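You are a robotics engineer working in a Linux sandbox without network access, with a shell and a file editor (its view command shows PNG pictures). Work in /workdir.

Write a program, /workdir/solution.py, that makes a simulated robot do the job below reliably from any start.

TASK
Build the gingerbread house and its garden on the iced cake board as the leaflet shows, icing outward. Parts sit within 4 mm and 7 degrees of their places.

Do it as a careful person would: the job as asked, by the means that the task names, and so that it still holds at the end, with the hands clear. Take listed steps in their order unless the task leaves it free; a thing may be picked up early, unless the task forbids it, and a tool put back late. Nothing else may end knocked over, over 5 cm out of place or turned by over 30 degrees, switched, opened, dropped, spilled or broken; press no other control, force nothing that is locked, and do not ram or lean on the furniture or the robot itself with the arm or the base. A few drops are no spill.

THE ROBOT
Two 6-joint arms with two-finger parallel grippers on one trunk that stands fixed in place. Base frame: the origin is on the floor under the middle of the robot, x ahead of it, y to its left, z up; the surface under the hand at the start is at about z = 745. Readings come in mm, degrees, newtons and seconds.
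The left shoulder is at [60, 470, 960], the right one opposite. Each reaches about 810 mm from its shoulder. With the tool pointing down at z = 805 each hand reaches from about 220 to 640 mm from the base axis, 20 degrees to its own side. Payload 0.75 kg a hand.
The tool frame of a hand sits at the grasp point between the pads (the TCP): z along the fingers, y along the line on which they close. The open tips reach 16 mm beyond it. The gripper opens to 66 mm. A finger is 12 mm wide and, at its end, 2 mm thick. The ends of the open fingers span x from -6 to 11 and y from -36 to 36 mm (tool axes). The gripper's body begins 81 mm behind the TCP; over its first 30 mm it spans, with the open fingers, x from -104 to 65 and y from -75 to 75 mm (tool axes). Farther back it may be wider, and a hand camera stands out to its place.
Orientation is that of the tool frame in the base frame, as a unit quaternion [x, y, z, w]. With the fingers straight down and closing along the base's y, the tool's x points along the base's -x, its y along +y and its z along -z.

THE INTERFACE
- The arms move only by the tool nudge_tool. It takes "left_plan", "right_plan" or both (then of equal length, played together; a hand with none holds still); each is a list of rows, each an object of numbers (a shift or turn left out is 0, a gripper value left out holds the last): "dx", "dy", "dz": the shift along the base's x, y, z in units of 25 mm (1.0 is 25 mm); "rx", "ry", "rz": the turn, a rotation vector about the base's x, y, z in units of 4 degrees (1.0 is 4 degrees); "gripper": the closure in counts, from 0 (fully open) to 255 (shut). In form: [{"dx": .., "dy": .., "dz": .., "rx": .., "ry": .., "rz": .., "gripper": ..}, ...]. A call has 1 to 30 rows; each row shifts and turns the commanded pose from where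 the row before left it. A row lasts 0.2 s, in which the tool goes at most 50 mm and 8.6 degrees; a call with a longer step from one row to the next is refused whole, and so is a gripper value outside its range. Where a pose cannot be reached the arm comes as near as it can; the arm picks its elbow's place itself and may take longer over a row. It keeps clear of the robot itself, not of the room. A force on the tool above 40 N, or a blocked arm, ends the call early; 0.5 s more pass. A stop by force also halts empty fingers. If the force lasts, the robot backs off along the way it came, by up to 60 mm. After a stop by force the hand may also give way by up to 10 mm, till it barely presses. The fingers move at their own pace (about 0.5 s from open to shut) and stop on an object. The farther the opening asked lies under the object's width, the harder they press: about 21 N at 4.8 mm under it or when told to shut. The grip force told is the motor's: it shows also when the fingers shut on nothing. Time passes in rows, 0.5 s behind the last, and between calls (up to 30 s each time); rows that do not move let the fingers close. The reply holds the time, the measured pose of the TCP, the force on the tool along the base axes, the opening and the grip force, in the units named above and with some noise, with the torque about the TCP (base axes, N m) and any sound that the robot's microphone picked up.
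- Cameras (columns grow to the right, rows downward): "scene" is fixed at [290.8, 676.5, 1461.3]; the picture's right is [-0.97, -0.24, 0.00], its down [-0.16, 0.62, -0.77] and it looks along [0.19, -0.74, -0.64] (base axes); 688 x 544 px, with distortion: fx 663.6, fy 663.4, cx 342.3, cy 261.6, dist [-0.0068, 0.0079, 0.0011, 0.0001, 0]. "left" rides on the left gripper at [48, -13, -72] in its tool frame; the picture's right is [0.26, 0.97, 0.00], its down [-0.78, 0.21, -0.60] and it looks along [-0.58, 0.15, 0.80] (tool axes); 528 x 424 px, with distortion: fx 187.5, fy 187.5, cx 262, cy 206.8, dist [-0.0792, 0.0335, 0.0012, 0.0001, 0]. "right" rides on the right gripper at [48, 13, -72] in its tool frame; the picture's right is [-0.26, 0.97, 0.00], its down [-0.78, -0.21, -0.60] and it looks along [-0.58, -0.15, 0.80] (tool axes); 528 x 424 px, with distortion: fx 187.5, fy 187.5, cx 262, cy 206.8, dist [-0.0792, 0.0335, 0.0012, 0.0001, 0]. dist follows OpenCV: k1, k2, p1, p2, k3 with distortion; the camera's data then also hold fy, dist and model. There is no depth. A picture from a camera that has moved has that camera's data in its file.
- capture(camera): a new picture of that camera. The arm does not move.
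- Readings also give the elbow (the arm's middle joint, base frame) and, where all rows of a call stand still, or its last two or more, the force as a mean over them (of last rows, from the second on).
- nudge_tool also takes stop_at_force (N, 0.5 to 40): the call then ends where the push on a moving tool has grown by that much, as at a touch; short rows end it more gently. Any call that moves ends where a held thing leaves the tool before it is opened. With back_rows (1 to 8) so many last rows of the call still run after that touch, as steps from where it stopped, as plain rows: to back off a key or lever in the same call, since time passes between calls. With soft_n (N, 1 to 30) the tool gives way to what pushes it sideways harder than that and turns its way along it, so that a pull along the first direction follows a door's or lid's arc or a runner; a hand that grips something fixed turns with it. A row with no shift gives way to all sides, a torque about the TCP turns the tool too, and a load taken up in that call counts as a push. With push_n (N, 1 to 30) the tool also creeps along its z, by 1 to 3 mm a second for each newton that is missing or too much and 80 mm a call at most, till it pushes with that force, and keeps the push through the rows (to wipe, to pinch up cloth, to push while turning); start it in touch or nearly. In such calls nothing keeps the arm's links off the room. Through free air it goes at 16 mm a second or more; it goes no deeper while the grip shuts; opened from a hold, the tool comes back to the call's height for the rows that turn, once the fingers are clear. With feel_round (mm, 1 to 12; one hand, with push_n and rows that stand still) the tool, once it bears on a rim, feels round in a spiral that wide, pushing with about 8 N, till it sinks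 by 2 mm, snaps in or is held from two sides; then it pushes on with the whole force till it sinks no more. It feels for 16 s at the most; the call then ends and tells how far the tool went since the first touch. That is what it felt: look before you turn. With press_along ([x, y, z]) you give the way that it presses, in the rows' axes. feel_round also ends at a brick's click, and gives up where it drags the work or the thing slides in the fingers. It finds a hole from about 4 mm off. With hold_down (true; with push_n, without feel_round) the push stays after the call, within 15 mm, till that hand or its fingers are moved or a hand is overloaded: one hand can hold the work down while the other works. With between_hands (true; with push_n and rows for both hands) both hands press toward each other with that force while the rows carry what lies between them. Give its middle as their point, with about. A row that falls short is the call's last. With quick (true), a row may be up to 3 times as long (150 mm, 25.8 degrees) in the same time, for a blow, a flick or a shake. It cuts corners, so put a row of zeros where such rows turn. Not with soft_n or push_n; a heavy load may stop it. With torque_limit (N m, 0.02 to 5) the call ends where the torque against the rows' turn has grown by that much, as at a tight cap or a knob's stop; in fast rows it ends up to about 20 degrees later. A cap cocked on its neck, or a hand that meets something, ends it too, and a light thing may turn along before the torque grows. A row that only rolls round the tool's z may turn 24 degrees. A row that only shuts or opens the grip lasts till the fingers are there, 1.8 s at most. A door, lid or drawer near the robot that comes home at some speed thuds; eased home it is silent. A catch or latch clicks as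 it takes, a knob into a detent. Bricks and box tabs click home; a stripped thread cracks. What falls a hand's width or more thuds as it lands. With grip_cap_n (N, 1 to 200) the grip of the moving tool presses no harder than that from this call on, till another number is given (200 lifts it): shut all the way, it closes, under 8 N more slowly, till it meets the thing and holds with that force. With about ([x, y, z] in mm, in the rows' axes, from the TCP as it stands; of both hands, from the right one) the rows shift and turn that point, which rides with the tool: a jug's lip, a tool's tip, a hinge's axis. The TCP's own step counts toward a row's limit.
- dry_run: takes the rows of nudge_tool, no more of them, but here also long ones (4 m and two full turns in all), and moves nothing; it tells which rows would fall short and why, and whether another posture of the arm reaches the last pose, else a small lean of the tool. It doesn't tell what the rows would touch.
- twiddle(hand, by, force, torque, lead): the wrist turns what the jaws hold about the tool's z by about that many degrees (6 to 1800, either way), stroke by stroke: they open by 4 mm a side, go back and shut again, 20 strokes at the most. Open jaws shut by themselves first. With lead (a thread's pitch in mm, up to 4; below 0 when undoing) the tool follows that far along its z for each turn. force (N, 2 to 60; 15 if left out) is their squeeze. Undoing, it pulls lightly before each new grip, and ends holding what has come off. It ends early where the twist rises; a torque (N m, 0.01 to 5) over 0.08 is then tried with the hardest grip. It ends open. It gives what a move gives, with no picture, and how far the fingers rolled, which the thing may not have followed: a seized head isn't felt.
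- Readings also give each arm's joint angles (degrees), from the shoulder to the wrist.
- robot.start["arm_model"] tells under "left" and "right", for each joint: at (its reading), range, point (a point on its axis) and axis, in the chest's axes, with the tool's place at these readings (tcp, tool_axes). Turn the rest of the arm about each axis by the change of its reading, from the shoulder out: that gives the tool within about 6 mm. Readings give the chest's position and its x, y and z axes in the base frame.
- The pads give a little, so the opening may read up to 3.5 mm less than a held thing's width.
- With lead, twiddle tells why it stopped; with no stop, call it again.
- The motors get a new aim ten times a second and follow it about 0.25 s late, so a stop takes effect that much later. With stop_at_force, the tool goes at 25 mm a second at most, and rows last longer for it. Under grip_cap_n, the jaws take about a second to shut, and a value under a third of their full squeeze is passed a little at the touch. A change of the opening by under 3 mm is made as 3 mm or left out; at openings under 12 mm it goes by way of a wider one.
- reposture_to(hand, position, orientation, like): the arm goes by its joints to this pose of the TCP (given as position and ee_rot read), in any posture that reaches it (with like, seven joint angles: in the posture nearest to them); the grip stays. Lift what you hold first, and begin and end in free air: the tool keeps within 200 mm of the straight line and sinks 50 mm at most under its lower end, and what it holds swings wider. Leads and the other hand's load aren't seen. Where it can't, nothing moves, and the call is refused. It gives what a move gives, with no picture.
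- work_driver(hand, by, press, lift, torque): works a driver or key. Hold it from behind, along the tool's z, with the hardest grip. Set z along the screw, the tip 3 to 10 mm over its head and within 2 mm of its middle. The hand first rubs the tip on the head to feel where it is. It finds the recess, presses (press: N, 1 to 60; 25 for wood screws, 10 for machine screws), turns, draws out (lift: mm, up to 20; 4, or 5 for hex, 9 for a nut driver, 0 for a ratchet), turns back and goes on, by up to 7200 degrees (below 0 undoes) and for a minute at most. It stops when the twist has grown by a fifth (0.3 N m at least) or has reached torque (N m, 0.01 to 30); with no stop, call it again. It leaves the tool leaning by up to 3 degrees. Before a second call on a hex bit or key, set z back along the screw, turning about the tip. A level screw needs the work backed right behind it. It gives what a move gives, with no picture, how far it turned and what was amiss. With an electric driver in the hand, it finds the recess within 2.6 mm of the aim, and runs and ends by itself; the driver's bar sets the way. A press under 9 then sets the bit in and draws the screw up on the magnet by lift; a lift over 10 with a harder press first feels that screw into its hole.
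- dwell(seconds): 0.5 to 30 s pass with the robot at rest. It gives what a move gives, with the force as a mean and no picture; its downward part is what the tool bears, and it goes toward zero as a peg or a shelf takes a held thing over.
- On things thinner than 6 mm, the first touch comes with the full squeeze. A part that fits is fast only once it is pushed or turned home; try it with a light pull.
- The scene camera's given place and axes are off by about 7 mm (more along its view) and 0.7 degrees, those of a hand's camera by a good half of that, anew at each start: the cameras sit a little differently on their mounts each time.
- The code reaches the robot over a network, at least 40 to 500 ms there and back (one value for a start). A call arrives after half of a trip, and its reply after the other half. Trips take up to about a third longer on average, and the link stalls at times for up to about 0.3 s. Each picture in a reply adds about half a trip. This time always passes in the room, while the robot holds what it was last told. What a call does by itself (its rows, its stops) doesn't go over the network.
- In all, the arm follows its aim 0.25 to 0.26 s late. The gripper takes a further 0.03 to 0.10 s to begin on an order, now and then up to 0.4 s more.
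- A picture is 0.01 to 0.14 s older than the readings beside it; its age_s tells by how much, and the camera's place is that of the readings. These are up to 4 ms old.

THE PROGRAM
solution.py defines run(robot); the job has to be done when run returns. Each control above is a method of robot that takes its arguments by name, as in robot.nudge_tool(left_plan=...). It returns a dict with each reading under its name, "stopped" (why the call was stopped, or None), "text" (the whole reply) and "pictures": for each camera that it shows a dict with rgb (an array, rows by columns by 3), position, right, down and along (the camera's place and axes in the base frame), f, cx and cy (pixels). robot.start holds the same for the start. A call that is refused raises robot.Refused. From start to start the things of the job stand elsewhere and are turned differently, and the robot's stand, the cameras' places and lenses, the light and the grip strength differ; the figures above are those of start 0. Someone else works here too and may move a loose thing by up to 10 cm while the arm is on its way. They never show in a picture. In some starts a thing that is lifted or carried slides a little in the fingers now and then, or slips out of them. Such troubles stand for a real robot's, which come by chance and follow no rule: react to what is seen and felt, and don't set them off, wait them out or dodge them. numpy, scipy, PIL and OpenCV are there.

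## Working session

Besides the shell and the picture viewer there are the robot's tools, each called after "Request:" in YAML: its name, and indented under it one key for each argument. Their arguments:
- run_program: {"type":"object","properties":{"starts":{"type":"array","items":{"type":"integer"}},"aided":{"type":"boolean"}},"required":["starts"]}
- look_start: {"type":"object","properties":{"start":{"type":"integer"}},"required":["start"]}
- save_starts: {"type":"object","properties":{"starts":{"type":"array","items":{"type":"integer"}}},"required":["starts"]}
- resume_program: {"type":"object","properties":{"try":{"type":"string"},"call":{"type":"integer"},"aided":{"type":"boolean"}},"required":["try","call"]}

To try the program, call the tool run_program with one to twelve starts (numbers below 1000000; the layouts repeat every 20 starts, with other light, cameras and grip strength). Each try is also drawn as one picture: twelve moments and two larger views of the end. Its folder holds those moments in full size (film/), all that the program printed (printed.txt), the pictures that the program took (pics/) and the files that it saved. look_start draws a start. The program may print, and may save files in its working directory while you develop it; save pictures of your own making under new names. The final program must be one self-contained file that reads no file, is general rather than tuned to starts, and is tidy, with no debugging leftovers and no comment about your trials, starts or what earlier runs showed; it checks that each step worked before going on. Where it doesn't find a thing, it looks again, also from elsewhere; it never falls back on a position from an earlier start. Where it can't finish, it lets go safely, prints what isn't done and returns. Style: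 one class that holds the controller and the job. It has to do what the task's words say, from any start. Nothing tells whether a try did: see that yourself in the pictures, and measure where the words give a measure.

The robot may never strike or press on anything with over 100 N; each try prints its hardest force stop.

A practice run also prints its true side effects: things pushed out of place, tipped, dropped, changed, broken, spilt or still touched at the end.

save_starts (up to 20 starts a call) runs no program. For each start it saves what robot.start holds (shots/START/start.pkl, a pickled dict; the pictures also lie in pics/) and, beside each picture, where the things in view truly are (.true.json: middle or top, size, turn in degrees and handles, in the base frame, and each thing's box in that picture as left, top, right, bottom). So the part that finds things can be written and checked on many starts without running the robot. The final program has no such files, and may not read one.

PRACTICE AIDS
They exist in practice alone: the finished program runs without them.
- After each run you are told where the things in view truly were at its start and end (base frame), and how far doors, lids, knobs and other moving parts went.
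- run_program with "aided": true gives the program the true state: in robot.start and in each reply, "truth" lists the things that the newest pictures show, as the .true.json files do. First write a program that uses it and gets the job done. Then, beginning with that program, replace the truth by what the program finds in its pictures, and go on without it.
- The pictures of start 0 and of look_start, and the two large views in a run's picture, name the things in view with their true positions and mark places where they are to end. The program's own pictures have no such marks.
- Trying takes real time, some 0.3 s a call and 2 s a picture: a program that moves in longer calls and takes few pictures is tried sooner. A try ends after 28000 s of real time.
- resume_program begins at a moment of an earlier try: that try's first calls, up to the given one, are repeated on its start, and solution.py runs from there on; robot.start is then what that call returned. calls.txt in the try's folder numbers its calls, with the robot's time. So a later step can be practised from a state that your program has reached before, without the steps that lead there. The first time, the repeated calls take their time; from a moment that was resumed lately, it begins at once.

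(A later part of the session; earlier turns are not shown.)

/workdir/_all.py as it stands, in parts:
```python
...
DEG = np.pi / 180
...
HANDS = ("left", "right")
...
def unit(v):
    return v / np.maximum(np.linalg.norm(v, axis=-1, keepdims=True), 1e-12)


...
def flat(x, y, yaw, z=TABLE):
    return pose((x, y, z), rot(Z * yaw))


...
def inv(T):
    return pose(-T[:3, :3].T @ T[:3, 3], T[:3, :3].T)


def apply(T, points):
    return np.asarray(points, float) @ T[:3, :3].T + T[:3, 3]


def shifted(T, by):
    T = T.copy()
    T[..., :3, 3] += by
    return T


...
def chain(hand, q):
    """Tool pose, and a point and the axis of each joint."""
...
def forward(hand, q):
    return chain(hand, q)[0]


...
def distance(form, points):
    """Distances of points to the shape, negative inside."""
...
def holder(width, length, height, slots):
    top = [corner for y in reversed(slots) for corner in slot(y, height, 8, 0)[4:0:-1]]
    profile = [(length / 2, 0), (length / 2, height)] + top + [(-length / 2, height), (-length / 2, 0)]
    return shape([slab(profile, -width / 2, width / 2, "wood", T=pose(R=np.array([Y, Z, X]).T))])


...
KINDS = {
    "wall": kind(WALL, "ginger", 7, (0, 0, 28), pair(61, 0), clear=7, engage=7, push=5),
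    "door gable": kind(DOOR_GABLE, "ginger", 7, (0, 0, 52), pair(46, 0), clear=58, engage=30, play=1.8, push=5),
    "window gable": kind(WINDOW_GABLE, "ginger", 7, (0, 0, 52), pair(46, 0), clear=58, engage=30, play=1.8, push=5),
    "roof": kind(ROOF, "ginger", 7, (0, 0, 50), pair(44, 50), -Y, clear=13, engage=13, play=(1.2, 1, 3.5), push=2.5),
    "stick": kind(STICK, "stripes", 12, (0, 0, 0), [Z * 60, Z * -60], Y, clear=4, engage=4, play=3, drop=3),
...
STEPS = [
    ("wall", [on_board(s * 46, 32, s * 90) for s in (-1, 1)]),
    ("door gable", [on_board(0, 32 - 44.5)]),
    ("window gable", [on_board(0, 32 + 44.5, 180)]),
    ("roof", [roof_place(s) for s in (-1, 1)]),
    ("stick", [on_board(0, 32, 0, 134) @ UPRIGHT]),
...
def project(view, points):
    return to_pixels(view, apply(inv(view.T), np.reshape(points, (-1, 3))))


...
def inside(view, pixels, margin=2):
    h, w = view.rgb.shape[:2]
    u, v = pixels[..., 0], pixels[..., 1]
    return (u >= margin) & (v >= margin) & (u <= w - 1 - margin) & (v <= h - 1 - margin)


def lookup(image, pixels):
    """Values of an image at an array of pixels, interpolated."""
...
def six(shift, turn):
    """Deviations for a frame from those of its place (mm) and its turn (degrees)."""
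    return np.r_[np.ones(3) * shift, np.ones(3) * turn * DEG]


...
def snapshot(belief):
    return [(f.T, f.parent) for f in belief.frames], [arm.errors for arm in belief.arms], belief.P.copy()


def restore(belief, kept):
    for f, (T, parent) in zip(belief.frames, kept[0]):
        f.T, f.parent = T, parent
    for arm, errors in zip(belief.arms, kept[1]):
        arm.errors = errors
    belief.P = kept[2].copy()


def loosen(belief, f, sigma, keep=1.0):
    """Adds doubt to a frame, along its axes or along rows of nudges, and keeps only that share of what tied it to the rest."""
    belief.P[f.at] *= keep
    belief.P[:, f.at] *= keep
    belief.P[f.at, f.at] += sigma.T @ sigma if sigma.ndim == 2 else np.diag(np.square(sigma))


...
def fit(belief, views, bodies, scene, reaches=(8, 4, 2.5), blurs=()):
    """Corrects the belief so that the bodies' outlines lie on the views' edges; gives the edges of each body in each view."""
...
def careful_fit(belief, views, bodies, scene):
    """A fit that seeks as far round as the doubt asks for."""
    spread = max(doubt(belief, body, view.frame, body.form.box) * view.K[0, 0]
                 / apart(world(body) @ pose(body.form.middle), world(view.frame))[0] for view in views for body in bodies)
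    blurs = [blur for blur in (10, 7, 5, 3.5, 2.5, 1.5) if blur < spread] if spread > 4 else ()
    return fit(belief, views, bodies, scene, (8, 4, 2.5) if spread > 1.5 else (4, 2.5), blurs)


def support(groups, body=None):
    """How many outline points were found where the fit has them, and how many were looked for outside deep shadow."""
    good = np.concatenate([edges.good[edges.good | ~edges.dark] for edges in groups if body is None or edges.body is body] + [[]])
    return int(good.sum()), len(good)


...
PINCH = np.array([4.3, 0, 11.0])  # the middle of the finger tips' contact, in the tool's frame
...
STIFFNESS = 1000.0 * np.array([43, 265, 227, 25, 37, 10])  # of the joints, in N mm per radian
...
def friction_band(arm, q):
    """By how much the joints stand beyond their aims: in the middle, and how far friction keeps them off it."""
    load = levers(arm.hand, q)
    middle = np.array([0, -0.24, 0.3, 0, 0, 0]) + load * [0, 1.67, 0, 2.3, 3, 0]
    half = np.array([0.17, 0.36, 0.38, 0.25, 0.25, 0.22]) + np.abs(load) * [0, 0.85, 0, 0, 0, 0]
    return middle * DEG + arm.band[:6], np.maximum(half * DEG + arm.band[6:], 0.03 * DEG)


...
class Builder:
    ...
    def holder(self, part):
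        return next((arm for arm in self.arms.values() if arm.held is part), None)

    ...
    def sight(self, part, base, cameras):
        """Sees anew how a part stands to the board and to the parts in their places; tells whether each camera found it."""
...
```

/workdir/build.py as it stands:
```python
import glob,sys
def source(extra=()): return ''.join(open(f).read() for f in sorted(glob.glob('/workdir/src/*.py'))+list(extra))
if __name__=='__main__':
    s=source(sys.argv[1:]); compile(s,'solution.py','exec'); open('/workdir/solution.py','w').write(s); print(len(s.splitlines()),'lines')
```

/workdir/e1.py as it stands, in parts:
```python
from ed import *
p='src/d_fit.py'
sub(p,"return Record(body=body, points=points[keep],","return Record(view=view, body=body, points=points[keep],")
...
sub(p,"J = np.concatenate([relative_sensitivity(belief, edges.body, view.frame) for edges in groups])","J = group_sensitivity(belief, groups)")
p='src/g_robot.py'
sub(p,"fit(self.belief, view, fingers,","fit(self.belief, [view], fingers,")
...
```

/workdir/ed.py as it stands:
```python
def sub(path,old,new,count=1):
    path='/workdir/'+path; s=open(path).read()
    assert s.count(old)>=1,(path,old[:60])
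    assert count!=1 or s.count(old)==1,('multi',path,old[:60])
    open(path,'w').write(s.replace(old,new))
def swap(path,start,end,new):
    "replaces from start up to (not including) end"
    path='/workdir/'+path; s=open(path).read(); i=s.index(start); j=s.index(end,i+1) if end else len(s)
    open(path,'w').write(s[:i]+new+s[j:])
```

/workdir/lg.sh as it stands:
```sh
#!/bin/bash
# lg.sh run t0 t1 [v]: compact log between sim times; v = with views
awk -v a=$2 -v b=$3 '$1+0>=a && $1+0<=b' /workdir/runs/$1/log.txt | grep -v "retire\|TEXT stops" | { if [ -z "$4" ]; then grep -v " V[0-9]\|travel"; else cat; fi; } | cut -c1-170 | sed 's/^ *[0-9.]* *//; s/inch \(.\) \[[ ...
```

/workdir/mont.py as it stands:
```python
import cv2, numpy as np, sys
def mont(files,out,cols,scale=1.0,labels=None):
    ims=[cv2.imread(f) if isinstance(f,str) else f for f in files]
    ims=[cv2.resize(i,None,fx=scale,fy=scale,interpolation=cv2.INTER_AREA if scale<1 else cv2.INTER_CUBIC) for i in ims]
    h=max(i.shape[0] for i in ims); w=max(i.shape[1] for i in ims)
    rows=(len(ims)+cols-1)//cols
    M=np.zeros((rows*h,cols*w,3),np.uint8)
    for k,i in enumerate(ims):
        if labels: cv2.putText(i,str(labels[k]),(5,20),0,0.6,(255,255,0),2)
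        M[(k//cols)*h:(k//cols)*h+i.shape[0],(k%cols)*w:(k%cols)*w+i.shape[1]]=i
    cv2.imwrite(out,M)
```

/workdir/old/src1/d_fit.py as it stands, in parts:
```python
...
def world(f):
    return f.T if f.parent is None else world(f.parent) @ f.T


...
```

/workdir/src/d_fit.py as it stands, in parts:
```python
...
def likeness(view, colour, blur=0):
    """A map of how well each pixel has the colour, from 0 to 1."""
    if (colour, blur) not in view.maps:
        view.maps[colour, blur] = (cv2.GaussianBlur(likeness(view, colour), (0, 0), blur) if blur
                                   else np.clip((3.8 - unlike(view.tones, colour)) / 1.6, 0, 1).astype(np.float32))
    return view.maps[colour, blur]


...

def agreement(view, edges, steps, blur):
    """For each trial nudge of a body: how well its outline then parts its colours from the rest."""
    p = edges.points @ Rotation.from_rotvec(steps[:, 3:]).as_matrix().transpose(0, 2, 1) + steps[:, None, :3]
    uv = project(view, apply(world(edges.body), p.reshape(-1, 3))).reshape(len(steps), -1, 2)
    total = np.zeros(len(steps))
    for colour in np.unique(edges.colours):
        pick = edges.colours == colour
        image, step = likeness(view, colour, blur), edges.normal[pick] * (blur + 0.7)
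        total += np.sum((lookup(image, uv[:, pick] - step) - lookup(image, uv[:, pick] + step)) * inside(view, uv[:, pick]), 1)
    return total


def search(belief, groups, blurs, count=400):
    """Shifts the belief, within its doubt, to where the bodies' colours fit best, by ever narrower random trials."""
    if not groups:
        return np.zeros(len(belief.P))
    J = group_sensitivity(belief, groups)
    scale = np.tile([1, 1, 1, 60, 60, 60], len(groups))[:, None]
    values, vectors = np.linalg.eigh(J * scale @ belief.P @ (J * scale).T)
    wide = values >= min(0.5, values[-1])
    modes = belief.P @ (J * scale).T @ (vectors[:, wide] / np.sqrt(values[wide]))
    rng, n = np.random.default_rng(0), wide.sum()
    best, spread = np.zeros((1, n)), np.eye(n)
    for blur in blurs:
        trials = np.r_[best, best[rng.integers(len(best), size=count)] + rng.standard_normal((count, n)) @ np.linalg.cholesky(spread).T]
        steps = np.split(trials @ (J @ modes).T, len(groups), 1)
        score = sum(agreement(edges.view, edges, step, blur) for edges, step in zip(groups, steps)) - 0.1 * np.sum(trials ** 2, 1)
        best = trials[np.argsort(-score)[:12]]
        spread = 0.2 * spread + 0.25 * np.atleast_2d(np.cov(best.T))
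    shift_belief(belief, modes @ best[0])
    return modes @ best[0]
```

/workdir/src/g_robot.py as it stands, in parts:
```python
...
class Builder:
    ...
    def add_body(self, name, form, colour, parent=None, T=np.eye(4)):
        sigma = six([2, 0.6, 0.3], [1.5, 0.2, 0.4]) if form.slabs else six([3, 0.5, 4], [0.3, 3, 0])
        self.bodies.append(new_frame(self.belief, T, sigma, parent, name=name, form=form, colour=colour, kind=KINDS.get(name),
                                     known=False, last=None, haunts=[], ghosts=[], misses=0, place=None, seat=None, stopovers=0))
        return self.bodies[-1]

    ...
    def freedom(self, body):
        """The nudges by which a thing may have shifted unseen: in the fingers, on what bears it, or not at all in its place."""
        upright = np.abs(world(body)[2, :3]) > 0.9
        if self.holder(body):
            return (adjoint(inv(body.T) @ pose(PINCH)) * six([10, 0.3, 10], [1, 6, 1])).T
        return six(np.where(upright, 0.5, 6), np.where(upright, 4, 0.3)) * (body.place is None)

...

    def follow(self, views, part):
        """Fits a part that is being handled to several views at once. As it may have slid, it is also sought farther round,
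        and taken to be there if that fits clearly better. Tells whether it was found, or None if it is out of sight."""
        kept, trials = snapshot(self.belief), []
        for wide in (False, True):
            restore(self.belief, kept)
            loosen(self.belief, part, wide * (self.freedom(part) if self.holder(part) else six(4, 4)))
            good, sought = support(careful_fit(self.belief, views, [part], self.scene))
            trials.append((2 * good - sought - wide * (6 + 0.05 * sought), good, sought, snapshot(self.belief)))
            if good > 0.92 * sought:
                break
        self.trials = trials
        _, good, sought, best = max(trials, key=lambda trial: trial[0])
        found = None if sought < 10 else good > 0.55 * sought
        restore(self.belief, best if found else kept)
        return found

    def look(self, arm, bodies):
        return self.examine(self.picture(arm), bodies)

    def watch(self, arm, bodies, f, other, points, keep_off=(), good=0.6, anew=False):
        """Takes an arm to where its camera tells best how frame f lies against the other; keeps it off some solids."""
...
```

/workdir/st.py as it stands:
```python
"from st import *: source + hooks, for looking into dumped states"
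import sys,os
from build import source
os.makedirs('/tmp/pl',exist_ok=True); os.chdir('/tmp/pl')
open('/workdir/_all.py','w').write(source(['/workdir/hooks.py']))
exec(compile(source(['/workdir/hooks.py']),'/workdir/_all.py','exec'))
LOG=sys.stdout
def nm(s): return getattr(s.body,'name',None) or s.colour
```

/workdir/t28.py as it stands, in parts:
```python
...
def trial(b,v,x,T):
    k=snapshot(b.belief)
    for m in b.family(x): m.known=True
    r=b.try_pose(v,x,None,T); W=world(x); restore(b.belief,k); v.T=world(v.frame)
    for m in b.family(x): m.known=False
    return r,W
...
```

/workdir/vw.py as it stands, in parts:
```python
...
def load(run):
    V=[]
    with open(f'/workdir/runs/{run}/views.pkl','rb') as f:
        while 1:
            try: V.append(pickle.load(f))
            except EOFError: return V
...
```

View /workdir/v/o.png

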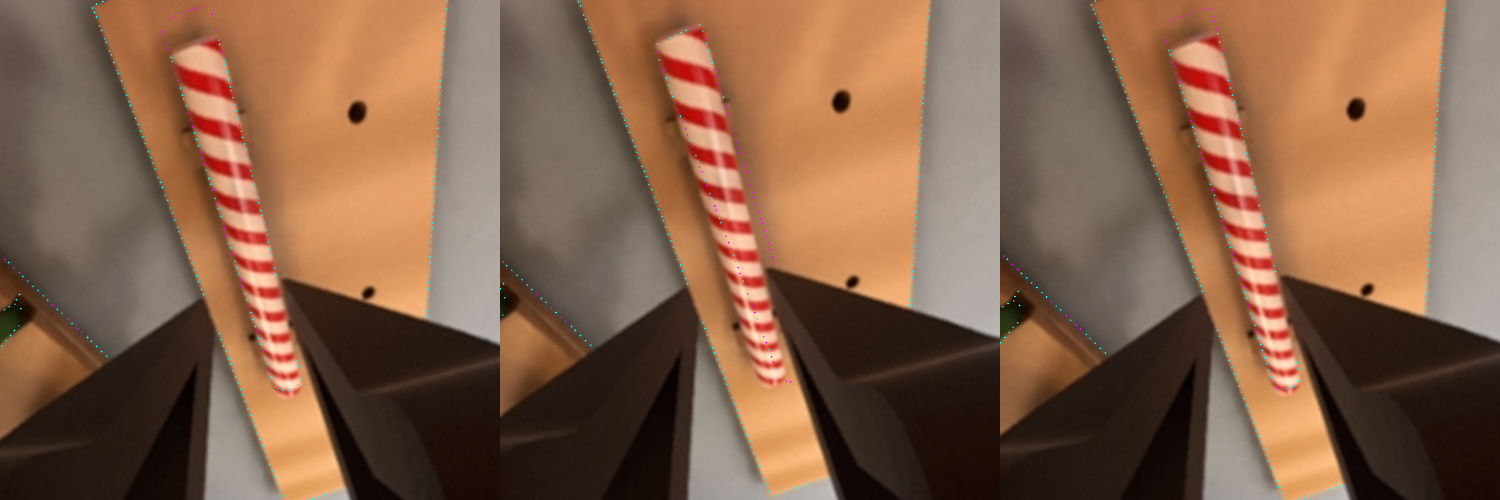

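```bash
cd /workdir && cat > e2.py <<'E'
from ed import *
p='src/d_fit.py'
swap(p,"def agreement(","def search(",'''def agreement(view, edges, steps, blur):
    """For each trial nudge of a body: how well its outline then parts its colours from the rest, or its white from other white."""
    p = edges.points @ Rotation.from_rotvec(steps[:, 3:]).as_matrix().transpose(0, 2, 1) + steps[:, None, :3]
    uv = project(view, apply(world(edges.body), p.reshape(-1, 3))).reshape(len(steps), -1, 2)
    total = np.zeros(len(steps))
    for colour in np.unique(edges.colours):
        pick = edges.colours == colour
        sides = uv[:, pick] + np.multiply.outer((-1, 1), edges.normal[pick] * (blur + 0.7))[:, None]
        inner, outer = lookup(likeness(view, "red" if colour == "stripes" else colour, blur), sides)
        if colour == "white":
            outer *= 1 - np.minimum(np.abs(np.subtract(*lookup(cv2.GaussianBlur(view.tones[..., 2], (0, 0), blur), sides))) * 3, 0.7)
        total += np.sum((inner - outer) * inside(view, uv[:, pick]), 1)
    return total


''')
p='src/g_robot.py'
sub(p,"else six([3, 0.5, 4], [0.3, 3, 0])","else six([0.5, 0.4, 1.5], [0.3, 0.5, 0])")
sub(p,"wide * (6 + 0.05 * sought)","wide * (5 + 0.03 * sought)")
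E
python e2.py; (OMP_NUM_THREADS=1 python t40.py 12 7 2 > /tmp/a.txt 2>&1 & OMP_NUM_THREADS=1 python t40.py 19 16 18 9 > /tmp/b.txt 2>&1; wait); cat /tmp/a.txt /tmp/b.txt | grep "white\|stick\|gum\|Err\|line"; rm -f views.pkl
```

```text
12 182 white tr [-0.2  2.8  0.3] 89/128|37/96 e0.0  74/131|43/103 e4.0  52/145|39/94! e9.6  29/153|58/136! e22.0 1s
12 323 white tr [ 1.1  0.1 -0.3] 127/172|141/175 e0.0  97/173|136/168 e0.5  76/157|142/174 e0.9  45/139|146/181 e1.0 1s
12 528 red gumd [ 0.4 -0.3 -0.7] 44/47 e0.0  26/43|44/47 e0.2  12/40|43/46 e0.4 1s
7 185 white tr [0.9 0.3 0.3] 129/161|131/163 e0.0  105/156|128/162 e0.1  74/158|131/163 e0.0  39/136|132/162 e0.1 2s
7 255 white tr [0.9 0.3 0. ] 109/127|107/126 e0.0  101/133|110/127 e0.1  67/129|111/127 e0.1  33/108|112/128 e0.2 2s
7 455 red gumd [-0.4  0.2 -0.3] 47/58|45/55 e0.0  31/54|47/58 e0.1  13/46|44/55 e0.1 1s
2 829 stick [ 0.4 -1.9 -2.1] 140/201|96/170 e0.0  159/191|150/193 e4.2  97/187|94/160 e13.0 1s
19 183 white tr [-0.9  0.   0.3] 113/162|114/162 e0.0  119/167|115/164 e0.1  100/155|115/161 e0.2  51/160|71/155! e21.8 2s
19 279 white tr [ 1.3  0.5 -1. ] 172/274|171/282 e0.0  151/274|188/276 e1.8  126/282|178/272 e1.5  73/278|177/276 e1.9 2s
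19 478 red gumd [ 0.5 -0.4  5.8] 20/50|25/53! e0.0  17/48|28/53! e5.1  10/45|31/53 e7.9 1s
16 193 white tr [-0.2 -0.9  0.7] 88/101|86/113 e0.0  65/93|91/101 e0.2  53/83|47/102 e9.8  35/59|50/89 e22.0 2s
16 264 white tr [ 0.3 -1.1  0.2] 125/180|132/187 e0.0  128/185|127/185 e0.6  111/190|126/186 e0.3  52/192|127/185 e0.4 3s
16 469 red gumd [0.3 0.2 0.2] 43/46 e0.0  23/44|42/45 e0.1  14/38|41/43 e0.1 0s
18 177 white tr [-0.4  0.3  0.7] 123/186|123/187 e0.0  98/187|43/133! e4.9  63/185|128/192 e0.1  47/227|119/187 e0.2 2s
18 248 white tr [ 0.8 -0.2  1.3] 80/99|39/145 e0.0  74/105|43/123 e2.8  33/102|76/97 e0.1  20/127|28/91! e21.7 2s
18 431 red gumd [-0.6 -0.1  0.3] 39/42 e0.0  24/40|44/45 e0.3  9/39|44/44 e0.4 0s
9 660 stick [ 0.3 -0.1  3.6] 131/202|145/197 e0.0  152/219|128/190 e4.2  133/209|119/198 e14.1 1s
```

```bash
cd /workdir && cat > e3.py <<'E'
from ed import *
p='src/g_robot.py'
swap(p,"    def follow(","    def look(",'''    def follow(self, views, part):
        """Fits a part that is being handled to several views at once. As it may have slid, it is also sought farther round and
        lower down, and taken to be there if that fits clearly better. Tells whether it was found, or None if it is out of sight."""
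        kept, trials, arm = snapshot(self.belief), [], self.holder(part)
        wide, down = self.freedom(part) if arm else six(4, 4), world(arm.tool)[2, :3] * [-1, 0, -1] if arm else 0
        for slide, share in [(0, 0), (0, 1)] + [(slide, 0.3) for slide in (5, 10, 16, 23) if arm and slide < part.form.radius]:
            restore(self.belief, kept)
            part.T = shifted(part.T, unit(down) * slide) if slide else part.T
            loosen(self.belief, part, wide * share)
            groups = careful_fit(self.belief, views, [part], self.scene) if share == 1 else fit(self.belief, views, [part], self.scene)
            good, sought = support(groups)
            trials.append((2 * good - sought - bool(share) * (5 + 0.03 * sought), good, sought, snapshot(self.belief)))
            if good > 0.9 * sought:
                break
        self.trials = trials
        _, good, sought, best = max(trials, key=lambda trial: trial[0])
        found = None if sought < 10 else good > 0.55 * sought
        restore(self.belief, best if found else kept)
        return found

''')
E
python e3.py; (OMP_NUM_THREADS=1 python t40.py 12 2 18 > /tmp/a.txt 2>&1 & OMP_NUM_THREADS=1 python t40.py 19 16 9 > /tmp/b.txt 2>&1; wait); cat /tmp/a.txt /tmp/b.txt | grep "white\|stick\|red gum\|Err\|line\|window\|door" | sed -E 's/\|[0-9/|]*//g'; rm -f views.pkl
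```

```text
12 182 white tr [-0.2  2.8  0.3] 90/127 e0.0  73/141 e0.0  59/148 e0.2  33/153 e0.4 3s
12 323 white tr [ 1.1  0.1 -0.3] 127/172 e0.0  97/173 e0.5  76/157 e0.9  45/139 e0.2 4s
12 528 red gumd [ 0.3 -0.3 -0.7] 44/47 e0.0  26/43 e0.2  11/40 e0.4 1s
2 191 door gab [-1.3  0.7 -0.3] 266/307 e0.0  180/303 e0.1  127/325 e0.1  82/357 e0.1 4s
2 364 window g [ 1.1 -1.8 -1.2] 84/190 e0.0  85/198 e2.0  89/205! e40.2  107/243! e52.3 4s
2 829 stick [ 0.4 -1.9 -2. ] 141/199 e0.0  133/188 e3.8  96/185 e4.7 3s
18 177 white tr [-0.3  0.3  0.7] 123/188 e0.0  91/186 e0.4  68/193 e0.4  46/231 e0.1 4s
18 248 white tr [ 1.3 -0.1  1.7] 72/99 e0.0  71/107 e0.1  27/102 e0.3  25/118 e0.6 3s
18 431 red gumd [-0.5 -0.1  0.3] 41/43 e0.0  18/39 e0.2  12/39 e0.3 0s
19 183 white tr [-0.9  0.1  0.2] 113/167 e0.0  112/165 e0.1  75/162 e0.2  38/172 e0.6 3s
19 279 white tr [-0.6  0.4 -1.2] 123/282 e0.0  106/282 e0.5  86/287 e0.9  73/283 e2.2 4s
19 478 red gumd [-0.8 -1.  -1.3] 20/50 e0.0  16/49 e0.3  9/48 e0.7 2s
16 193 white tr [-0.3 -0.9  0.7] 90/103 e0.0  66/96 e0.2  52/82 e0.2  27/73 e0.2 2s
16 264 white tr [ 0.2 -1.   0.2] 134/187 e0.0  123/191 e0.2  83/186 e0.1  40/197 e0.1 4s
16 469 red gumd [0.3 0.2 0.2] 43/46 e0.0  23/44 e0.1  17/37 e0.1 1s
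9 243 door gab [1.3 0.6 0.6] 123/160 e0.0  119/161 e0.1  57/159 e0.1  40/163 e0.1 2s
9 313 window g [-0.5  0.1  0.7] 215/232 e0.0  157/237 e0.1  93/249 e0.1  55/280 e0.1 2s
9 660 stick [ 0.3 -0.1  3.6] 131/197 e0.0  162/221 e4.1  120/212 e4.3 3s
```

```bash
cd /workdir && cat runs/017_start0/printed.txt | head; tail -3 runs/017_start0/calls.txt | cut -c1-300; ls runs/017_start0/film runs/017_start0/pics | head -40 | tr '\n' ' '; python - <<'E'
from vw import *
V=load('017_start0')
for x in V[-1]['truth']: print(x)
E
```

```text
Not in place: green tree, gree | placed 7 setbacks 0 calls 599 cpu 201
597 851.5 s nudge_tool
598 859.0 s nudge_tool
599 861.2 s nudge_tool
runs/017_start0/film: 00_0s.png 01_38s.png 02_94s.png 03_204s.png 04_294s.png 05_397s.png 06_494s.png 07_547s.png 08_639s.png 09_713s.png 10_790s.png 11_861s.png  runs/017_start0/pics: 000_left.json 000_left.png 000_right.json 000_right.png 000_scene.json 000_scene.png 001_scene.json 001_scene.png 009_scene.json 009_scene.png 010_scene.json 010_scene.png 011_scene.json 011_scene.png 014_right.json 014_right.png 015_scene.json 015_scene.png 020_left.json 020_left.png 021_scene.json 021_scene.png 024_right.json 024_right.png 025_scene.json {'name': 'iced cake board', 'centre': [374.0, -85.0, 756.0], 'size': [310.0, 216.0, 22.0], 'yaw': -4.0, 'tilt': 0, 'foot_top_z': [745.0, 767.0]}
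{'name': 'gingerbread wall', 'centre': [330.0, -50.0, 788.0], 'size': [122.0, 7.0, 58.0], 'yaw': -94.0, 'tilt': 0, 'foot_top_z': [759.0, 817.0]}
{'name': 'door gable', 'centre': [374.0, -97.0, 823.0], 'size': [128.0, 7.0, 128.0], 'yaw': -4.0, 'tilt': 0, 'foot_top_z': [759.0, 887.0]}
{'name': 'gingerbread roof panel', 'centre': [416.0, -55.0, 853.0], 'size': [128.0, 100.0, 7.0], 'yaw': 86.0, 'tilt': 45, 'foot_top_z': [815.0, 891.0]}
{'name': 'gingerbread wall', 'centre': [422.0, -56.0, 788.0], 'size': [122.0, 7.0, 58.0], 'yaw': 86.0, 'tilt': 0, 'foot_top_z': [759.0, 817.0]}
{'name': 'window gable', 'centre': [380.0, -9.0, 823.0], 'size': [128.0, 7.0, 128.0], 'yaw': 176.0, 'tilt': 0, 'foot_top_z': [759.0, 887.0]}
{'name': 'gingerbread roof panel', 'centre': [338.0, -51.0, 853.0], 'size': [128.0, 100.0, 7.0], 'yaw': -94.0, 'tilt': 45, 'foot_top_z': [815.0, 891.0]}
{'name': 'green tree cookie', 'centre': [485.0, -318.0, 788.0], 'size': [60.0, 7.0, 70.0], 'yaw': -80.0, 'tilt': 0, 'foot_top_z': [753.0, 823.0]}
{'name': 'white tree cookie', 'centre': [584.0, -300.0, 796.0], 'size': [60.0, 7.0, 86.0], 'yaw': -80.0, 'tilt': 0, 'foot_top_z': [753.0, 839.0]}
{'name': 'green tree cookie', 'centre': [534.0, -309.0, 788.0], 'size': [60.0, 7.0, 70.0], 'yaw': -80.0, 'tilt': 0, 'foot_top_z': [753.0, 823.0]}
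{'name': 'white tree cookie', 'centre': [633.0, -292.0, 796.0], 'size': [60.0, 7.0, 86.0], 'yaw': -80.0, 'tilt': 0, 'foot_top_z': [753.0, 839.0]}
{'name': 'peppermint stick', 'centre': [377.0, -52.0, 893.0], 'size': [12.0, 12.0, 120.0], 'yaw': -4.0, 'tilt': 90, 'foot_top_z': [885.0, 901.0]}
{'name': 'red gumdrop', 'centre': [350.0, -268.0, 756.0], 'size': [24.0, 24.0, 23.0], 'yaw': 36.0, 'tilt': 0, 'foot_top_z': [745.0, 768.0]}
{'name': 'yellow gumdrop', 'centre': [314.0, -418.0, 756.0], 'size': [24.0, 24.0, 23.0], 'yaw': 123.0, 'tilt': 0, 'foot_top_z': [745.0, 768.0]}
{'name': 'green gumdrop', 'centre': [524.0, -538.0, 756.0], 'size': [24.0, 24.0, 23.0], 'yaw': -53.0, 'tilt': 0, 'foot_top_z': [745.0, 768.0]}
{'name': 'short slotted holder', 'centre': [559.0, -305.0, 753.0], 'size': [70.0, 186.0, 17.0], 'yaw': -80.0, 'tilt': 0, 'foot_top_z': [745.0, 762.0]}
```

```bash
cd /workdir && cat > ev.py <<'E'
"ev.py RUN: true end errors of the parts (aided runs)"
from vw import *
import re
NAMES={'wall':'wall','door gable':'door','window gable':'window','roof':'roof','stick':'stick','green tree':'green tree','white tree':'white tree','lollipop':'lollipop','red gumdrop':'red gum','yellow gumdrop':'yellow gum','green gumdrop':'green gum'}
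def errors(truth):
    B=[x for x in truth if x['name']=='iced cake board'][-1]; yaw=B['yaw']; B=flat(*B['centre'][:2],yaw*DEG,758.7); out=[]
    for name,places in STEPS:
        f=KINDS[name].form; m=f.box.mean(0) if name not in('lollipop',) else np.array([0,0,-20.])
        for p in places:
            c=apply(B@p,m); t=[x for x in truth if NAMES[name] in x['name'] and np.linalg.norm(x['centre']-c)<25]
            out.append((name,B[:3,:3].T@(t[-1]['centre']-c),t[-1]) if t else (name,None,None))
    return out
if __name__=='__main__':
  for run in sorted(glob.glob(f'runs/{sys.argv[1]}_start*'),key=lambda s:int(re.search(r'start(\d+)',s)[1])):
    V=load(run[5:]); truth=sum([d['truth'] or [] for d in V[-3:]],[])
    print(run[9:],' '.join('%s:%s'%(n[:2]+n[-4],'-' if e is None else '%.1f'%np.linalg.norm(e)+(str(e.round()) if np.linalg.norm(e)>2.2 else '')) for n,e,t in errors(truth)))
E
python ev.py 017
```

```text
start0 waw:0.5 waw:0.4 doa:1.0 wia:0.8 ror:0.7 ror:1.5 stt:1.4 grt:- grt:- wht:- wht:- loi:- loi:- red:- yed:- grd:-
start1 waw:- waw:- doa:- wia:- ror:- ror:- stt:- grt:1.4 grt:1.0 wht:2.3[-1. -2.  0.] wht:1.4 loi:2.6[ 1. -2.  1.] loi:2.6[ 1. -2.  1.] red:1.0 yed:1.0 grd:-
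start2 waw:0.7 waw:0.7 doa:1.7 wia:1.2 ror:1.1 ror:0.6 stt:2.8[-1. -3.  0.] grt:- grt:- wht:- wht:- loi:- loi:- red:- yed:- grd:-
start3 waw:0.3 waw:1.0 doa:1.2 wia:1.5 ror:0.5 ror:1.1 stt:1.0 grt:- grt:- wht:- wht:- loi:- loi:- red:- yed:- grd:-
start6 waw:1.1 waw:1.0 doa:1.3 wia:1.8 ror:0.7 ror:1.3 stt:1.5 grt:- grt:- wht:- wht:- loi:- loi:- red:- yed:- grd:-
start7 waw:- waw:- doa:- wia:- ror:- ror:- stt:- grt:1.1 grt:0.5 wht:1.9 wht:0.5 loi:2.1 loi:2.6[-2.  1.  1.] red:1.8 yed:0.8 grd:-
start9 waw:1.0 waw:0.6 doa:1.5 wia:0.9 ror:1.3 ror:1.3 stt:0.5 grt:- grt:- wht:- wht:- loi:- loi:- red:- yed:- grd:-
start12 waw:- waw:- doa:- wia:- ror:- ror:- stt:- grt:0.3 grt:1.1 wht:1.1 wht:1.1 loi:1.3 loi:2.8[ 2. -1.  1.] red:1.5 yed:1.5 grd:-
start13 waw:0.5 waw:1.3 doa:1.3 wia:1.0 ror:1.0 ror:1.8 stt:- grt:- grt:- wht:- wht:- loi:- loi:- red:- yed:- grd:-
start16 waw:- waw:- doa:- wia:- ror:- ror:- stt:- grt:1.1 grt:1.5 wht:2.5[-1. -2.  0.] wht:2.3[-0. -2.  0.] loi:3.2[ 0. -3.  1.] loi:3.3[-0. -3.  1.] red:1.7 yed:1.9 grd:-
start18 waw:- waw:- doa:- wia:- ror:- ror:- stt:- grt:1.3 grt:0.5 wht:1.3 wht:1.2 loi:2.8[-1.  2.  1.] loi:2.6[-2.  2.  1.] red:1.7 yed:1.0 grd:-
start19 waw:- waw:- doa:- wia:- ror:- ror:- stt:- grt:1.5 grt:1.5 wht:2.3[ 1. -2.  0.] wht:1.7 loi:3.4[ 3. -1.  1.] loi:2.3[-1. -1.  1.] red:1.1 yed:1.3 grd:-
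```

```bash
cd /workdir && python - <<'E'
from ev import *
for n in (1,7,12,16,18,19):
    V=load(f'017_start{n}'); truth=sum([d['truth'] or [] for d in V[-3:]],[])
    print(n,[(t['tilt'],t['foot_top_z'],t['size']) for nm,e,t in errors(truth) if nm=='lollipop'])
E
python - <<'E'
import pickle,glob,sys
sys.path.insert(0,'/workdir')
import os; os.chdir('/workdir')
from dev import *
import re
# payload: joint lag against the band for held parts, by kind
for run in sorted(glob.glob('runs/017_start*'))[:1]:
    A=pickle.load(open(run+'/aims.pkl','rb')); print(len(A),A[5])
E
grep -h "in the way" -B4 runs/017_start*/log.txt | grep -v PRINT | cut -c1-150 | head -40
```

```text
1 [(5, [747.0, 813.0], [23.0, 23.0, 64.0]), (6, [747.0, 813.0], [23.0, 23.0, 64.0])]
7 [(3, [747.0, 813.0], [23.0, 23.0, 64.0]), (4, [747.0, 813.0], [23.0, 23.0, 64.0])]
12 [(0, [748.0, 812.0], [23.0, 23.0, 64.0]), (3, [747.0, 813.0], [23.0, 23.0, 64.0])]
16 [(5, [747.0, 813.0], [23.0, 23.0, 64.0]), (5, [747.0, 813.0], [23.0, 23.0, 64.0])]
18 [(5, [747.0, 813.0], [23.0, 23.0, 64.0]), (6, [747.0, 813.0], [23.0, 23.0, 64.0])]
19 [(5, [747.0, 813.0], [23.0, 23.0, 64.0]), (6, [746.0, 813.0], [23.0, 23.0, 64.0])]
376 (36, 'right', array([ 0.51,  0.99,  0.94,  0.74,  0.94, -1.36]), array([ 0.51,  1.  ,  0.95,  0.73,  0.95, -1.35]), [-16.9, -9.4, 4.2], [-0.15, 0.24, 0.22])
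 815.8  V117 r red gumdr 27/41 4.0; board 244/285 0.4; green tre 29/36 0.4; white tre 81/97 0.8; lollipop 20/44! 0.4
 815.8  SIGHT h 9.4 top 9.4 (5.6 -1.0) ang 9.4 doubt 1.6 ERR [1.7 0.5 4.4]
 820.3  inch h 13.4 (4.3 -1.2)
 823.5  glide r 2.4 n3 miss [-2.2 -0.8  0.1] 2.1deg F [-21. -21.   1.] gap 21.1
 826.6  SETBACK0 something is in the way of the right hand
--
1121.8  V177 l board 312/392 0.4
1121.8  V178 s board 127/137 0.1
1121.8  V179 r yellow gu 24/39! 0.0; board 397/414 0.3; lollipop 10/16 0.7
1121.8  SIGHT h 10.5 top 10.5 (1.1 -1.2) ang 2.6 doubt 1.2 ERR [ 0.9 -2.9  3.7]
1126.4  SETBACK1 something is in the way of the right hand
--
 275.1  #171 travel left 
 275.1   #171 retire right
 275.1    #171 travel right 
 290.4  V40 l door gabl 90/123 0.2; board 38/42 1.1; wall 30/39 1.3
 294.2  SETBACK0 something is in the way of the left hand
```

```bash
cd /workdir && for n in 1 7 12 16 18 19; do awk '/put lollipop/{p=1} /plan/{if(p)print ""; p=0} p&&/SIGHT/{printf "[h%s %s %s a%s] ",$4,$7,$8,$10} p&&/gap . [1-9]/{printf "OPEN "}' runs/017_start$n/log.txt; done; t=$(grep "put lollipop" runs/017_start1/log.txt | head -1 | awk '{print int($1)}'); bash lg.sh 017_start1 $t $((t+85)) | head -24
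```

```text
[h21.8 (-0.9 -2.6) a0.5] [h12.5 (-2.3 -2.8) a0.6] [h12.4 (-2.7 -1.9) a0.5] [h12.4 (-1.4 -2.5) a0.2] [h12.3 (-2.6 -2.0) a0.4] [h1.4 (-2.0 -4.2) a0.3] OPEN [h1.2 (-1.8 -3.4) a0.5] 
[h19.9 (0.1 0.5) a1.3] [h12.5 (-1.2 -3.8) a0.5] [h13.0 (-0.6 -4.0) a1.0] [h13.0 (-0.3 -3.2) a0.7] [h1.7 (-0.3 -3.0) a1.4] OPEN [h1.4 (-0.6 -3.4) a1.7] 
[h19.5 (-0.6 -1.0) a0.8] [h12.4 (0.7 -3.1) a1.6] [h1.4 (0.1 -1.6) a0.6] OPEN [h1.2 (0.1 -0.6) a1.8] 
[h20.4 (0.9 -1.4) a0.4] [h1.3 (0.0 -0.9) a0.3] OPEN [h0.8 (0.1 1.0) a1.5] 
[h18.6 (-1.2 -1.0) a0.9] [h1.1 (0.3 -2.0) a0.9] OPEN [h1.3 (0.2 -1.0) a1.4] 
[h20.9 (-2.2 0.7) a0.3] [h12.2 (-2.7 -1.3) a0.2] [h1.3 (-1.6 -0.9) a0.0] OPEN [h1.2 (-1.0 -1.2) a0.8] 
[h20.6 (-0.9 -2.5) a1.1] [h1.5 (-1.0 -2.9) a0.2] OPEN [h1.3 (-0.7 -3.0) a0.6] 
[h20.7 (-0.8 -1.6) a0.4] [h1.2 (0.3 -1.5) a0.5] OPEN [h1.0 (0.3 -1.1) a1.8] 
[h19.5 (-1.7 0.1) a0.2] [h12.4 (0.9 -2.9) a1.1] [h1.1 (0.5 -2.1) a1.1] OPEN [h1.2 (0.2 -1.0) a2.6] 
[h19.5 (-1.0 -1.9) a0.5] [h12.2 (2.0 -2.2) a0.3] [h1.4 (0.3 -1.5) a1.0] OPEN [h1.2 (0.4 -0.8) a1.8] 
[h20.6 (0.1 -2.0) a1.3] [h1.4 (0.5 -0.9) a1.2] OPEN [h1.6 (0.2 -0.2) a2.2] 
[h21.6 (0.9 -1.7) a0.4] [h1.3 (0.3 -0.9) a1.0] OPEN [h1.0 (0.2 -0.3) a2.3] 
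#447 put lollipop right
gr 14.9 n3 [-0.6 0.4 -0.2] 0.6deg; 
#455 watch left
S h 21.8 top 21.8 (-0.9 -2.6) ang 0.5 doubt 0.6 ERR [-0.1 0.6 0.6]
gr 7.6 n2 [-0.8 1.2 0.7] 0.3deg; gr 1.6 n1 [-0.3 0.1 -1.3] 0.6deg; h11.8 (-0.6 -1.2); h11.8 (-1.1 -1.9); 
S h 12.5 top 12.5 (-2.3 -2.8) ang 0.6 doubt 0.5 ERR [-0.5 -0.2 0.3]
h14.8 (0.2 -1.5); gr 2.8 n1 [-1. -0. 0.7] 0.1deg; gr 1.3 n1 [-0.6 -0.2 0.4] 1.3deg; h12.9 (0.1 -0.6); h11.7 (-1.6 -0.9); 
S h 12.4 top 12.4 (-2.7 -1.9) ang 0.5 doubt 0.6 ERR [-0.2 0. 0.2]
h16.1 (-1.3 0.0); gr 1.4 n1 [0.6 0.8 -0.5] 1.2deg; h12.0 (-0.5 -1.1); h11.8 (-0.4 -1.7); 
S h 12.4 top 12.4 (-1.4 -2.5) ang 0.2 doubt 0.6 ERR [-0.6 -0.4 0.2]
h13.9 (1.4 -1.1); gr 3.2 n1 [0. -0.4 -1.4] 0.6deg; gr 1.5 n1 [0.4 0. -0.9] 0.4deg; h12.1 (-0.7 -0.6); h11.6 (-1.4 -2.0); 
S h 12.3 top 12.3 (-2.6 -2.0) ang 0.4 doubt 0.6 ERR [-0.2 -0.2 0.1]
h15.6 (-0.8 -0.2); gr 1.8 n1 [0.1 1.5 0.3] 0.9deg; h12.6 (0.3 -0.5); h8.1 (0.1 -0.3); h2.4 (1.4 -0.1); h0.8 (0.2 -1.6); h0.6 (-0.9 -3.6); 
S h 1.4 top 1.4 (-2.0 -4.2) ang 0.3 doubt 1.0 ERR [-1.1 -2. 0.2]
gap r 31.0 -> 30.9 grip 0.1
gr 32.0 n4 [0.4 -1.1 -0.5] 0.1deg; 
S h 1.2 top 1.2 (-1.8 -3.4) ang 0.5 doubt 1.5 ERR [-1.2 -1.5 -0. ]
#515 plan lollipop [-40. -48. 40.]
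PLAN r@[-0. -0. -0.] tilt 19 depth 16 r@[-0. -0. -0.] tilt 60 depth 16 cost 0.5 
#515 pick lollipop right
```

```bash
cd /workdir && cat > t42.py <<'E'
from vw import *
import re
rows={}
for run in sorted(glob.glob('runs/017_start*')):
    A=pickle.load(open(run+'/aims.pkl','rb')); V=load(run[5:]); held=[]
    for d in V:
        H={}
        for h,(T,gap,q) in d['arms'].items():
            for n,P in d['bodies']:
                if n in KINDS and gap<KINDS[n].width+1 and distance(KINDS[n].form,apply(inv(P)@T,PINCH)[None])[0]<0: H[h]=(n,apply(inv(T)@P,KINDS[n].centre))
        held.append((d['call'],H))
    for (c0,H0),(c1,H1) in zip(held,held[1:]):
        for c,h,aim,q,F,Q in A:
            if c0<c<=c1 and (h in H0)==(h in H1):
                name=H0[h][0] if h in H0 else 'none'
                mid,half=friction_band(Record(hand=h,band=np.zeros(12)),q); T,pts,ax=chain(h,q)
                com=apply(T,H0[h][1] if h in H0 else PINCH); lev=np.cross(ax,com-pts)@-Z/STIFFNESS
                rows.setdefault(name,[]).append(((q-aim-mid)/DEG,lev/DEG,half/DEG))
for n,R in rows.items():
    e,l,h=map(np.array,zip(*R)); print(n,len(R),'median',np.median(e,0),'lever deg/N',np.median(l,0),'p10/p90 j1',np.percentile(e[:,1],[10,90]),'j2',np.percentile(e[:,2],[10,90]),'j4',np.percentile(e[:,4],[10,90]))
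E
python t42.py; grep -l "in the way of the left" runs/017*/log.txt
```

```text
none 616 median [ 0.01  0.02 -0.06 -0.    0.08  0.02] lever deg/N [ 0.    0.12  0.09 -0.02 -0.   -0.  ] p10/p90 j1 [-1.32  1.42] j2 [-0.71  0.5 ] j4 [-0.27  0.5 ]
wall 189 median [ 0.01 -1.11 -0.02  0.01  0.09  0.01] lever deg/N [0.   0.13 0.08 0.06 0.05 0.  ] p10/p90 j1 [-1.7   1.45] j2 [-0.6   0.56] j4 [-0.37  0.49]
door gable 139 median [-0.   -0.97 -0.11  0.    0.19 -0.  ] lever deg/N [ 0.    0.14  0.09 -0.08  0.02  0.  ] p10/p90 j1 [-1.43  1.53] j2 [-0.72  0.36] j4 [-0.16  0.54]
window gable 162 median [-0.01 -1.06 -0.07 -0.1   0.15  0.1 ] lever deg/N [ 0.    0.13  0.09 -0.37 -0.01 -0.  ] p10/p90 j1 [-1.44  1.46] j2 [-0.65  0.49] j4 [-0.15  0.62]
roof 215 median [ 0.01  0.06 -0.02  0.04  0.15  0.06] lever deg/N [ 0.    0.13  0.08 -0.23 -0.02 -0.02] p10/p90 j1 [-1.18  1.59] j2 [-0.69  0.51] j4 [-0.19  0.5 ]
stick 40 median [ 0.01  0.   -0.23 -0.01  0.15 -0.03] lever deg/N [ 0.    0.11  0.07  0.04 -0.    0.  ] p10/p90 j1 [-1.26  1.44] j2 [-0.78  0.22] j4 [-0.24  0.67]
green tree 132 median [-0.01 -1.13  0.01 -0.01  0.1   0.03] lever deg/N [ 0.    0.12  0.07 -0.05 -0.    0.  ] p10/p90 j1 [-1.47  1.  ] j2 [-0.57  0.54] j4 [-0.17  0.42]
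white tree 353 median [ 0.   -1.13 -0.19 -0.03  0.13  0.  ] lever deg/N [ 0.    0.12  0.09  0.01  0.07 -0.  ] p10/p90 j1 [-1.46  1.26] j2 [-0.69  0.47] j4 [-0.24  0.56]
lollipop 206 median [ 0.   -1.15  0.01 -0.02  0.12 -0.  ] lever deg/N [ 0.    0.13  0.08 -0.11 -0.12  0.  ] p10/p90 j1 [-1.43  1.27] j2 [-0.51  0.53] j4 [-0.05  0.41]
red gumdrop 185 median [-0.01 -0.13 -0.05 -0.    0.03 -0.01] lever deg/N [ 0.    0.14  0.08 -0.    0.06  0.  ] p10/p90 j1 [-1.56  1.38] j2 [-0.56  0.58] j4 [-0.46  0.51]
yellow gumdrop 71 median [-0.   -1.09 -0.19 -0.03  0.17  0.  ] lever deg/N [0.   0.12 0.07 0.01 0.   0.  ] p10/p90 j1 [-1.54  0.09] j2 [-0.65  0.45] j4 [-0.2   0.52]
green gumdrop 51 median [-0.01 -1.04 -0.21 -0.01  0.19  0.  ] lever deg/N [ 0.    0.11  0.06  0.01 -0.01  0.  ] p10/p90 j1 [-1.33  0.1 ] j2 [-0.53  0.46] j4 [-0.08  0.5 ]
runs/017_start2/log.txt
```

```bash
cd /workdir && awk '$1+0>=262 && $1+0<=330' runs/017_start2/log.txt | cut -c1-160 | head -24; python - <<'E'
from vw import *
A=pickle.load(open('runs/017_start2/aims.pkl','rb'))
for c,h,aim,q,F,Q in A:
    if 168<c<186:
        mid,half=friction_band(Record(hand=h,band=np.zeros(12)),q); print(c,h,(q/DEG).round(1),'e',(q-aim-mid)/DEG,'half',half[1]/DEG,forward(h,q)[:3,3].round(1),np.round(F))
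E
```

```text
 262.9  glide l 4.2 n2 miss [-0.9  0.4 -0.8] 0.4deg F [-9.  0. -1.] gap 15.1
 267.8  glide l 44.3 n6 miss [ 0.3 -0.1  0.4] 0.4deg F [4. 1. 4.] gap 15.1
 271.0  gap l 0 -> 5.6 grip 16.5
 274.3  glide l 34.0 n4 miss [-1.1  0.2 -3.6] 0.5deg F [-1. -1. -8.] gap 5.6
 275.1  V39 l door gabl 88/107 0.6
 275.1 #171 put door gable left
 275.1  #171 travel left 
 275.1   #171 retire right
 275.1    #171 travel right 
 290.4  V40 l door gabl 90/123 0.2; board 38/42 1.1; wall 30/39 1.3
 294.2  SETBACK0 something is in the way of the left hand
 294.2 PRINT Setback: something is in the way of the left hand.
 296.7 glide l 21.8 n3 miss [-0.9  0.5 -7.6] 1.1deg F [11. -9. -7.] gap 5.6
 297.5 #183 plan door gable [  0.  -12.5   0. ]
 297.5 PLAN held l@[  1.  -0. 101.] tilt 64 depth 30 cost 1.2 
 297.5 #183 put door gable left
 297.5  #183 travel left 
 300.2  V41 l door gabl 87/117 0.0; board 43/48 0.5; wall 36/50 0.5
 303.2  glide l 14.7 n3 miss [-0.3  0.5 -4.9] 1.0deg F [ 26. -17.  -4.] gap 5.6
 304.0  V42 l door gabl 82/109 0.1; board 49/54 0.4; wall 43/76 0.5
 304.0  #190 watch right [door gable,board,wall] door gable board  [?,?,?]
 304.0   #190 travel right 
 313.2  V43 r door gabl 152/161 1.0; board 259/266 0.6; wall 18/18 0.6; wall 34/44 0.7
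 313.2  V44 s door gabl 34/39 0.5; board 189/224 0.6; wall 25/25 0.7; wall 47/51 0.7
169 left [ -2.3  41.9  80.6 -65.   80.3 121.2] e [ 0.04  1.64  0.49 -0.32 -0.06  0.23] half 1.1939449590643587 [534.  272.3 893.4] [-1. -1. -8.]
170 left [ -2.3  41.8  80.7 -64.9  80.2 121.3] e [-0.01 -0.11  0.09  0.09  0.02  0.08] half 1.193662227842522 [534.  272.5 893.8] [-2. -0. -2.]
176 left [-36.   57.8  36.5 -62.9  64.3  82.2] e [ 0.05  0.96 -0.76  0.38  0.48 -0.54] half 1.4159294243543425 [504.4 -50.5 958.4] [-1.  0. -4.]
177 left [-36.   58.4  38.7 -63.6  63.6  84.2] e [-0.03 -1.29 -0.48  0.29  0.2  -0.18] half 1.4138375621705506 [502.1 -49.4 938.7] [ 4. -2.  4.]
178 left [-36.   58.5  40.6 -63.8  62.7  85.5] e [ 0.02  1.75 -0.72  0.78  0.3  -0.7 ] half 1.4114164214895673 [501.7 -47.6 926.4] [ 19. -14.  -6.]
179 left [-36.   58.5  40.6 -63.9  62.7  85.6] e [-0.   -0.13 -0.12 -0.04 -0.01  0.1 ] half 1.4114850585681027 [501.7 -47.7 926.7] [-6.  5. -2.]
180 left [-36.   58.4  40.8 -63.7  62.8  85.2] e [-0.    1.35 -0.4   0.5  -0.21 -0.1 ] half 1.4108332601207776 [501.2 -47.2 925.4] [ 25. -17.  -5.]
181 left [-36.   57.8  40.7 -64.1  62.9  85.2] e [ 0.02  1.53 -0.11  0.17 -0.21 -0.18] half 1.4104044372481321 [501.2 -47.8 934.5] [ 24. -17.  -5.]
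182 left [-36.   57.2  40.8 -64.1  63.1  84.7] e [-0.01  1.66 -0.01  0.41 -0.12 -0.11] half 1.4092938530729011 [500.5 -47.8 940.9] [11. -9. -7.]
183 left [-36.   57.2  40.8 -64.1  63.1  84.6] e [ 0.01 -0.12 -0.11  0.04  0.01 -0.11] half 1.4092738367627256 [500.6 -47.7 941. ] [ 5. -5. -1.]
```

```bash
cd /workdir && cat >> t42.py <<'E'
print('per start: shoulder up-edge / down-edge beyond model (none | heavy), elbow')
for run in sorted(glob.glob('runs/017_start*')):
    A=pickle.load(open(run+'/aims.pkl','rb')); s=run[9:]
    for hand in HANDS:
        R=[]
        for a,b in zip(A,A[1:]):
            if a[1]==b[1]==hand and b[0]==a[0]+1:
                q=b[3]; mid,half=friction_band(Record(hand=hand,band=np.zeros(12)),q); d=(q-a[3])/DEG
                R.append(np.where(np.abs(d)>.2,((q-b[2]-mid)+np.sign(d)*half)/DEG,np.nan).tolist()+np.sign(d).tolist())
        R=np.array(R)
        if len(R)>40: s+=' | '+hand[0]+' '+' '.join('j%d %.2f/%.2f'%(j,np.nanmedian(R[R[:,6+j]<0,j]),np.nanmedian(R[R[:,6+j]>0,j])) for j in (1,2,4))+' sd %.2f'%np.nanstd(R[R[:,7]<0,1])
    print(s)
E
python t42.py | tail -13
```

```text
per start: shoulder up-edge / down-edge beyond model (none | heavy), elbow
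start0 | l j1 0.08/0.13 j2 -0.18/0.04 j4 0.02/0.17 sd 0.52 | r j1 0.19/-0.00 j2 0.03/-0.28 j4 -0.11/0.19 sd 0.14
start1 | l j1 0.05/0.07 j2 0.05/-0.00 j4 0.04/0.07 sd 0.13 | r j1 0.07/0.10 j2 -0.12/-0.03 j4 0.00/0.12 sd 0.23
start12 | l j1 0.05/0.12 j2 0.03/-0.26 j4 0.12/0.00 sd 0.12 | r j1 0.10/0.04 j2 -0.03/-0.04 j4 0.10/-0.04 sd 0.25
start13 | l j1 0.22/0.01 j2 -0.11/0.02 j4 0.07/0.02 sd 0.20
start16 | l j1 0.20/-0.00 j2 -0.02/0.02 j4 -0.00/0.02 sd 0.26 | r j1 0.09/0.07 j2 -0.01/0.01 j4 0.03/0.08 sd 0.26
start18 | r j1 0.13/0.10 j2 0.02/-0.13 j4 0.07/0.16 sd 0.13
start19 | l j1 0.11/0.12 j2 -0.16/-0.13 j4 0.14/0.28 sd 0.15 | r j1 -0.01/0.10 j2 -0.07/-0.03 j4 -0.04/0.15 sd 0.39
start2 | l j1 0.11/0.15 j2 -0.05/-0.13 j4 0.09/0.03 sd 0.16 | r j1 -0.02/0.06 j2 0.01/-0.13 j4 0.06/0.22 sd 0.78
start3 | l j1 0.08/0.18 j2 -0.01/-0.16 j4 0.12/0.05 sd 0.36 | r j1 0.13/0.07 j2 0.15/-0.08 j4 0.09/0.01 sd 0.11
start6 | l j1 0.07/0.09 j2 0.07/-0.17 j4 0.09/0.06 sd 0.33 | r j1 0.09/0.17 j2 -0.15/-0.05 j4 0.09/0.04 sd 0.36
start7 | r j1 0.12/0.07 j2 -0.03/-0.10 j4 -0.07/0.12 sd 0.13
start9 | l j1 -0.01/0.14 j2 0.07/-0.03 j4 -0.01/0.05 sd 0.22 | r j1 0.10/0.10 j2 -0.03/-0.00 j4 0.02/0.10 sd 0.14
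```

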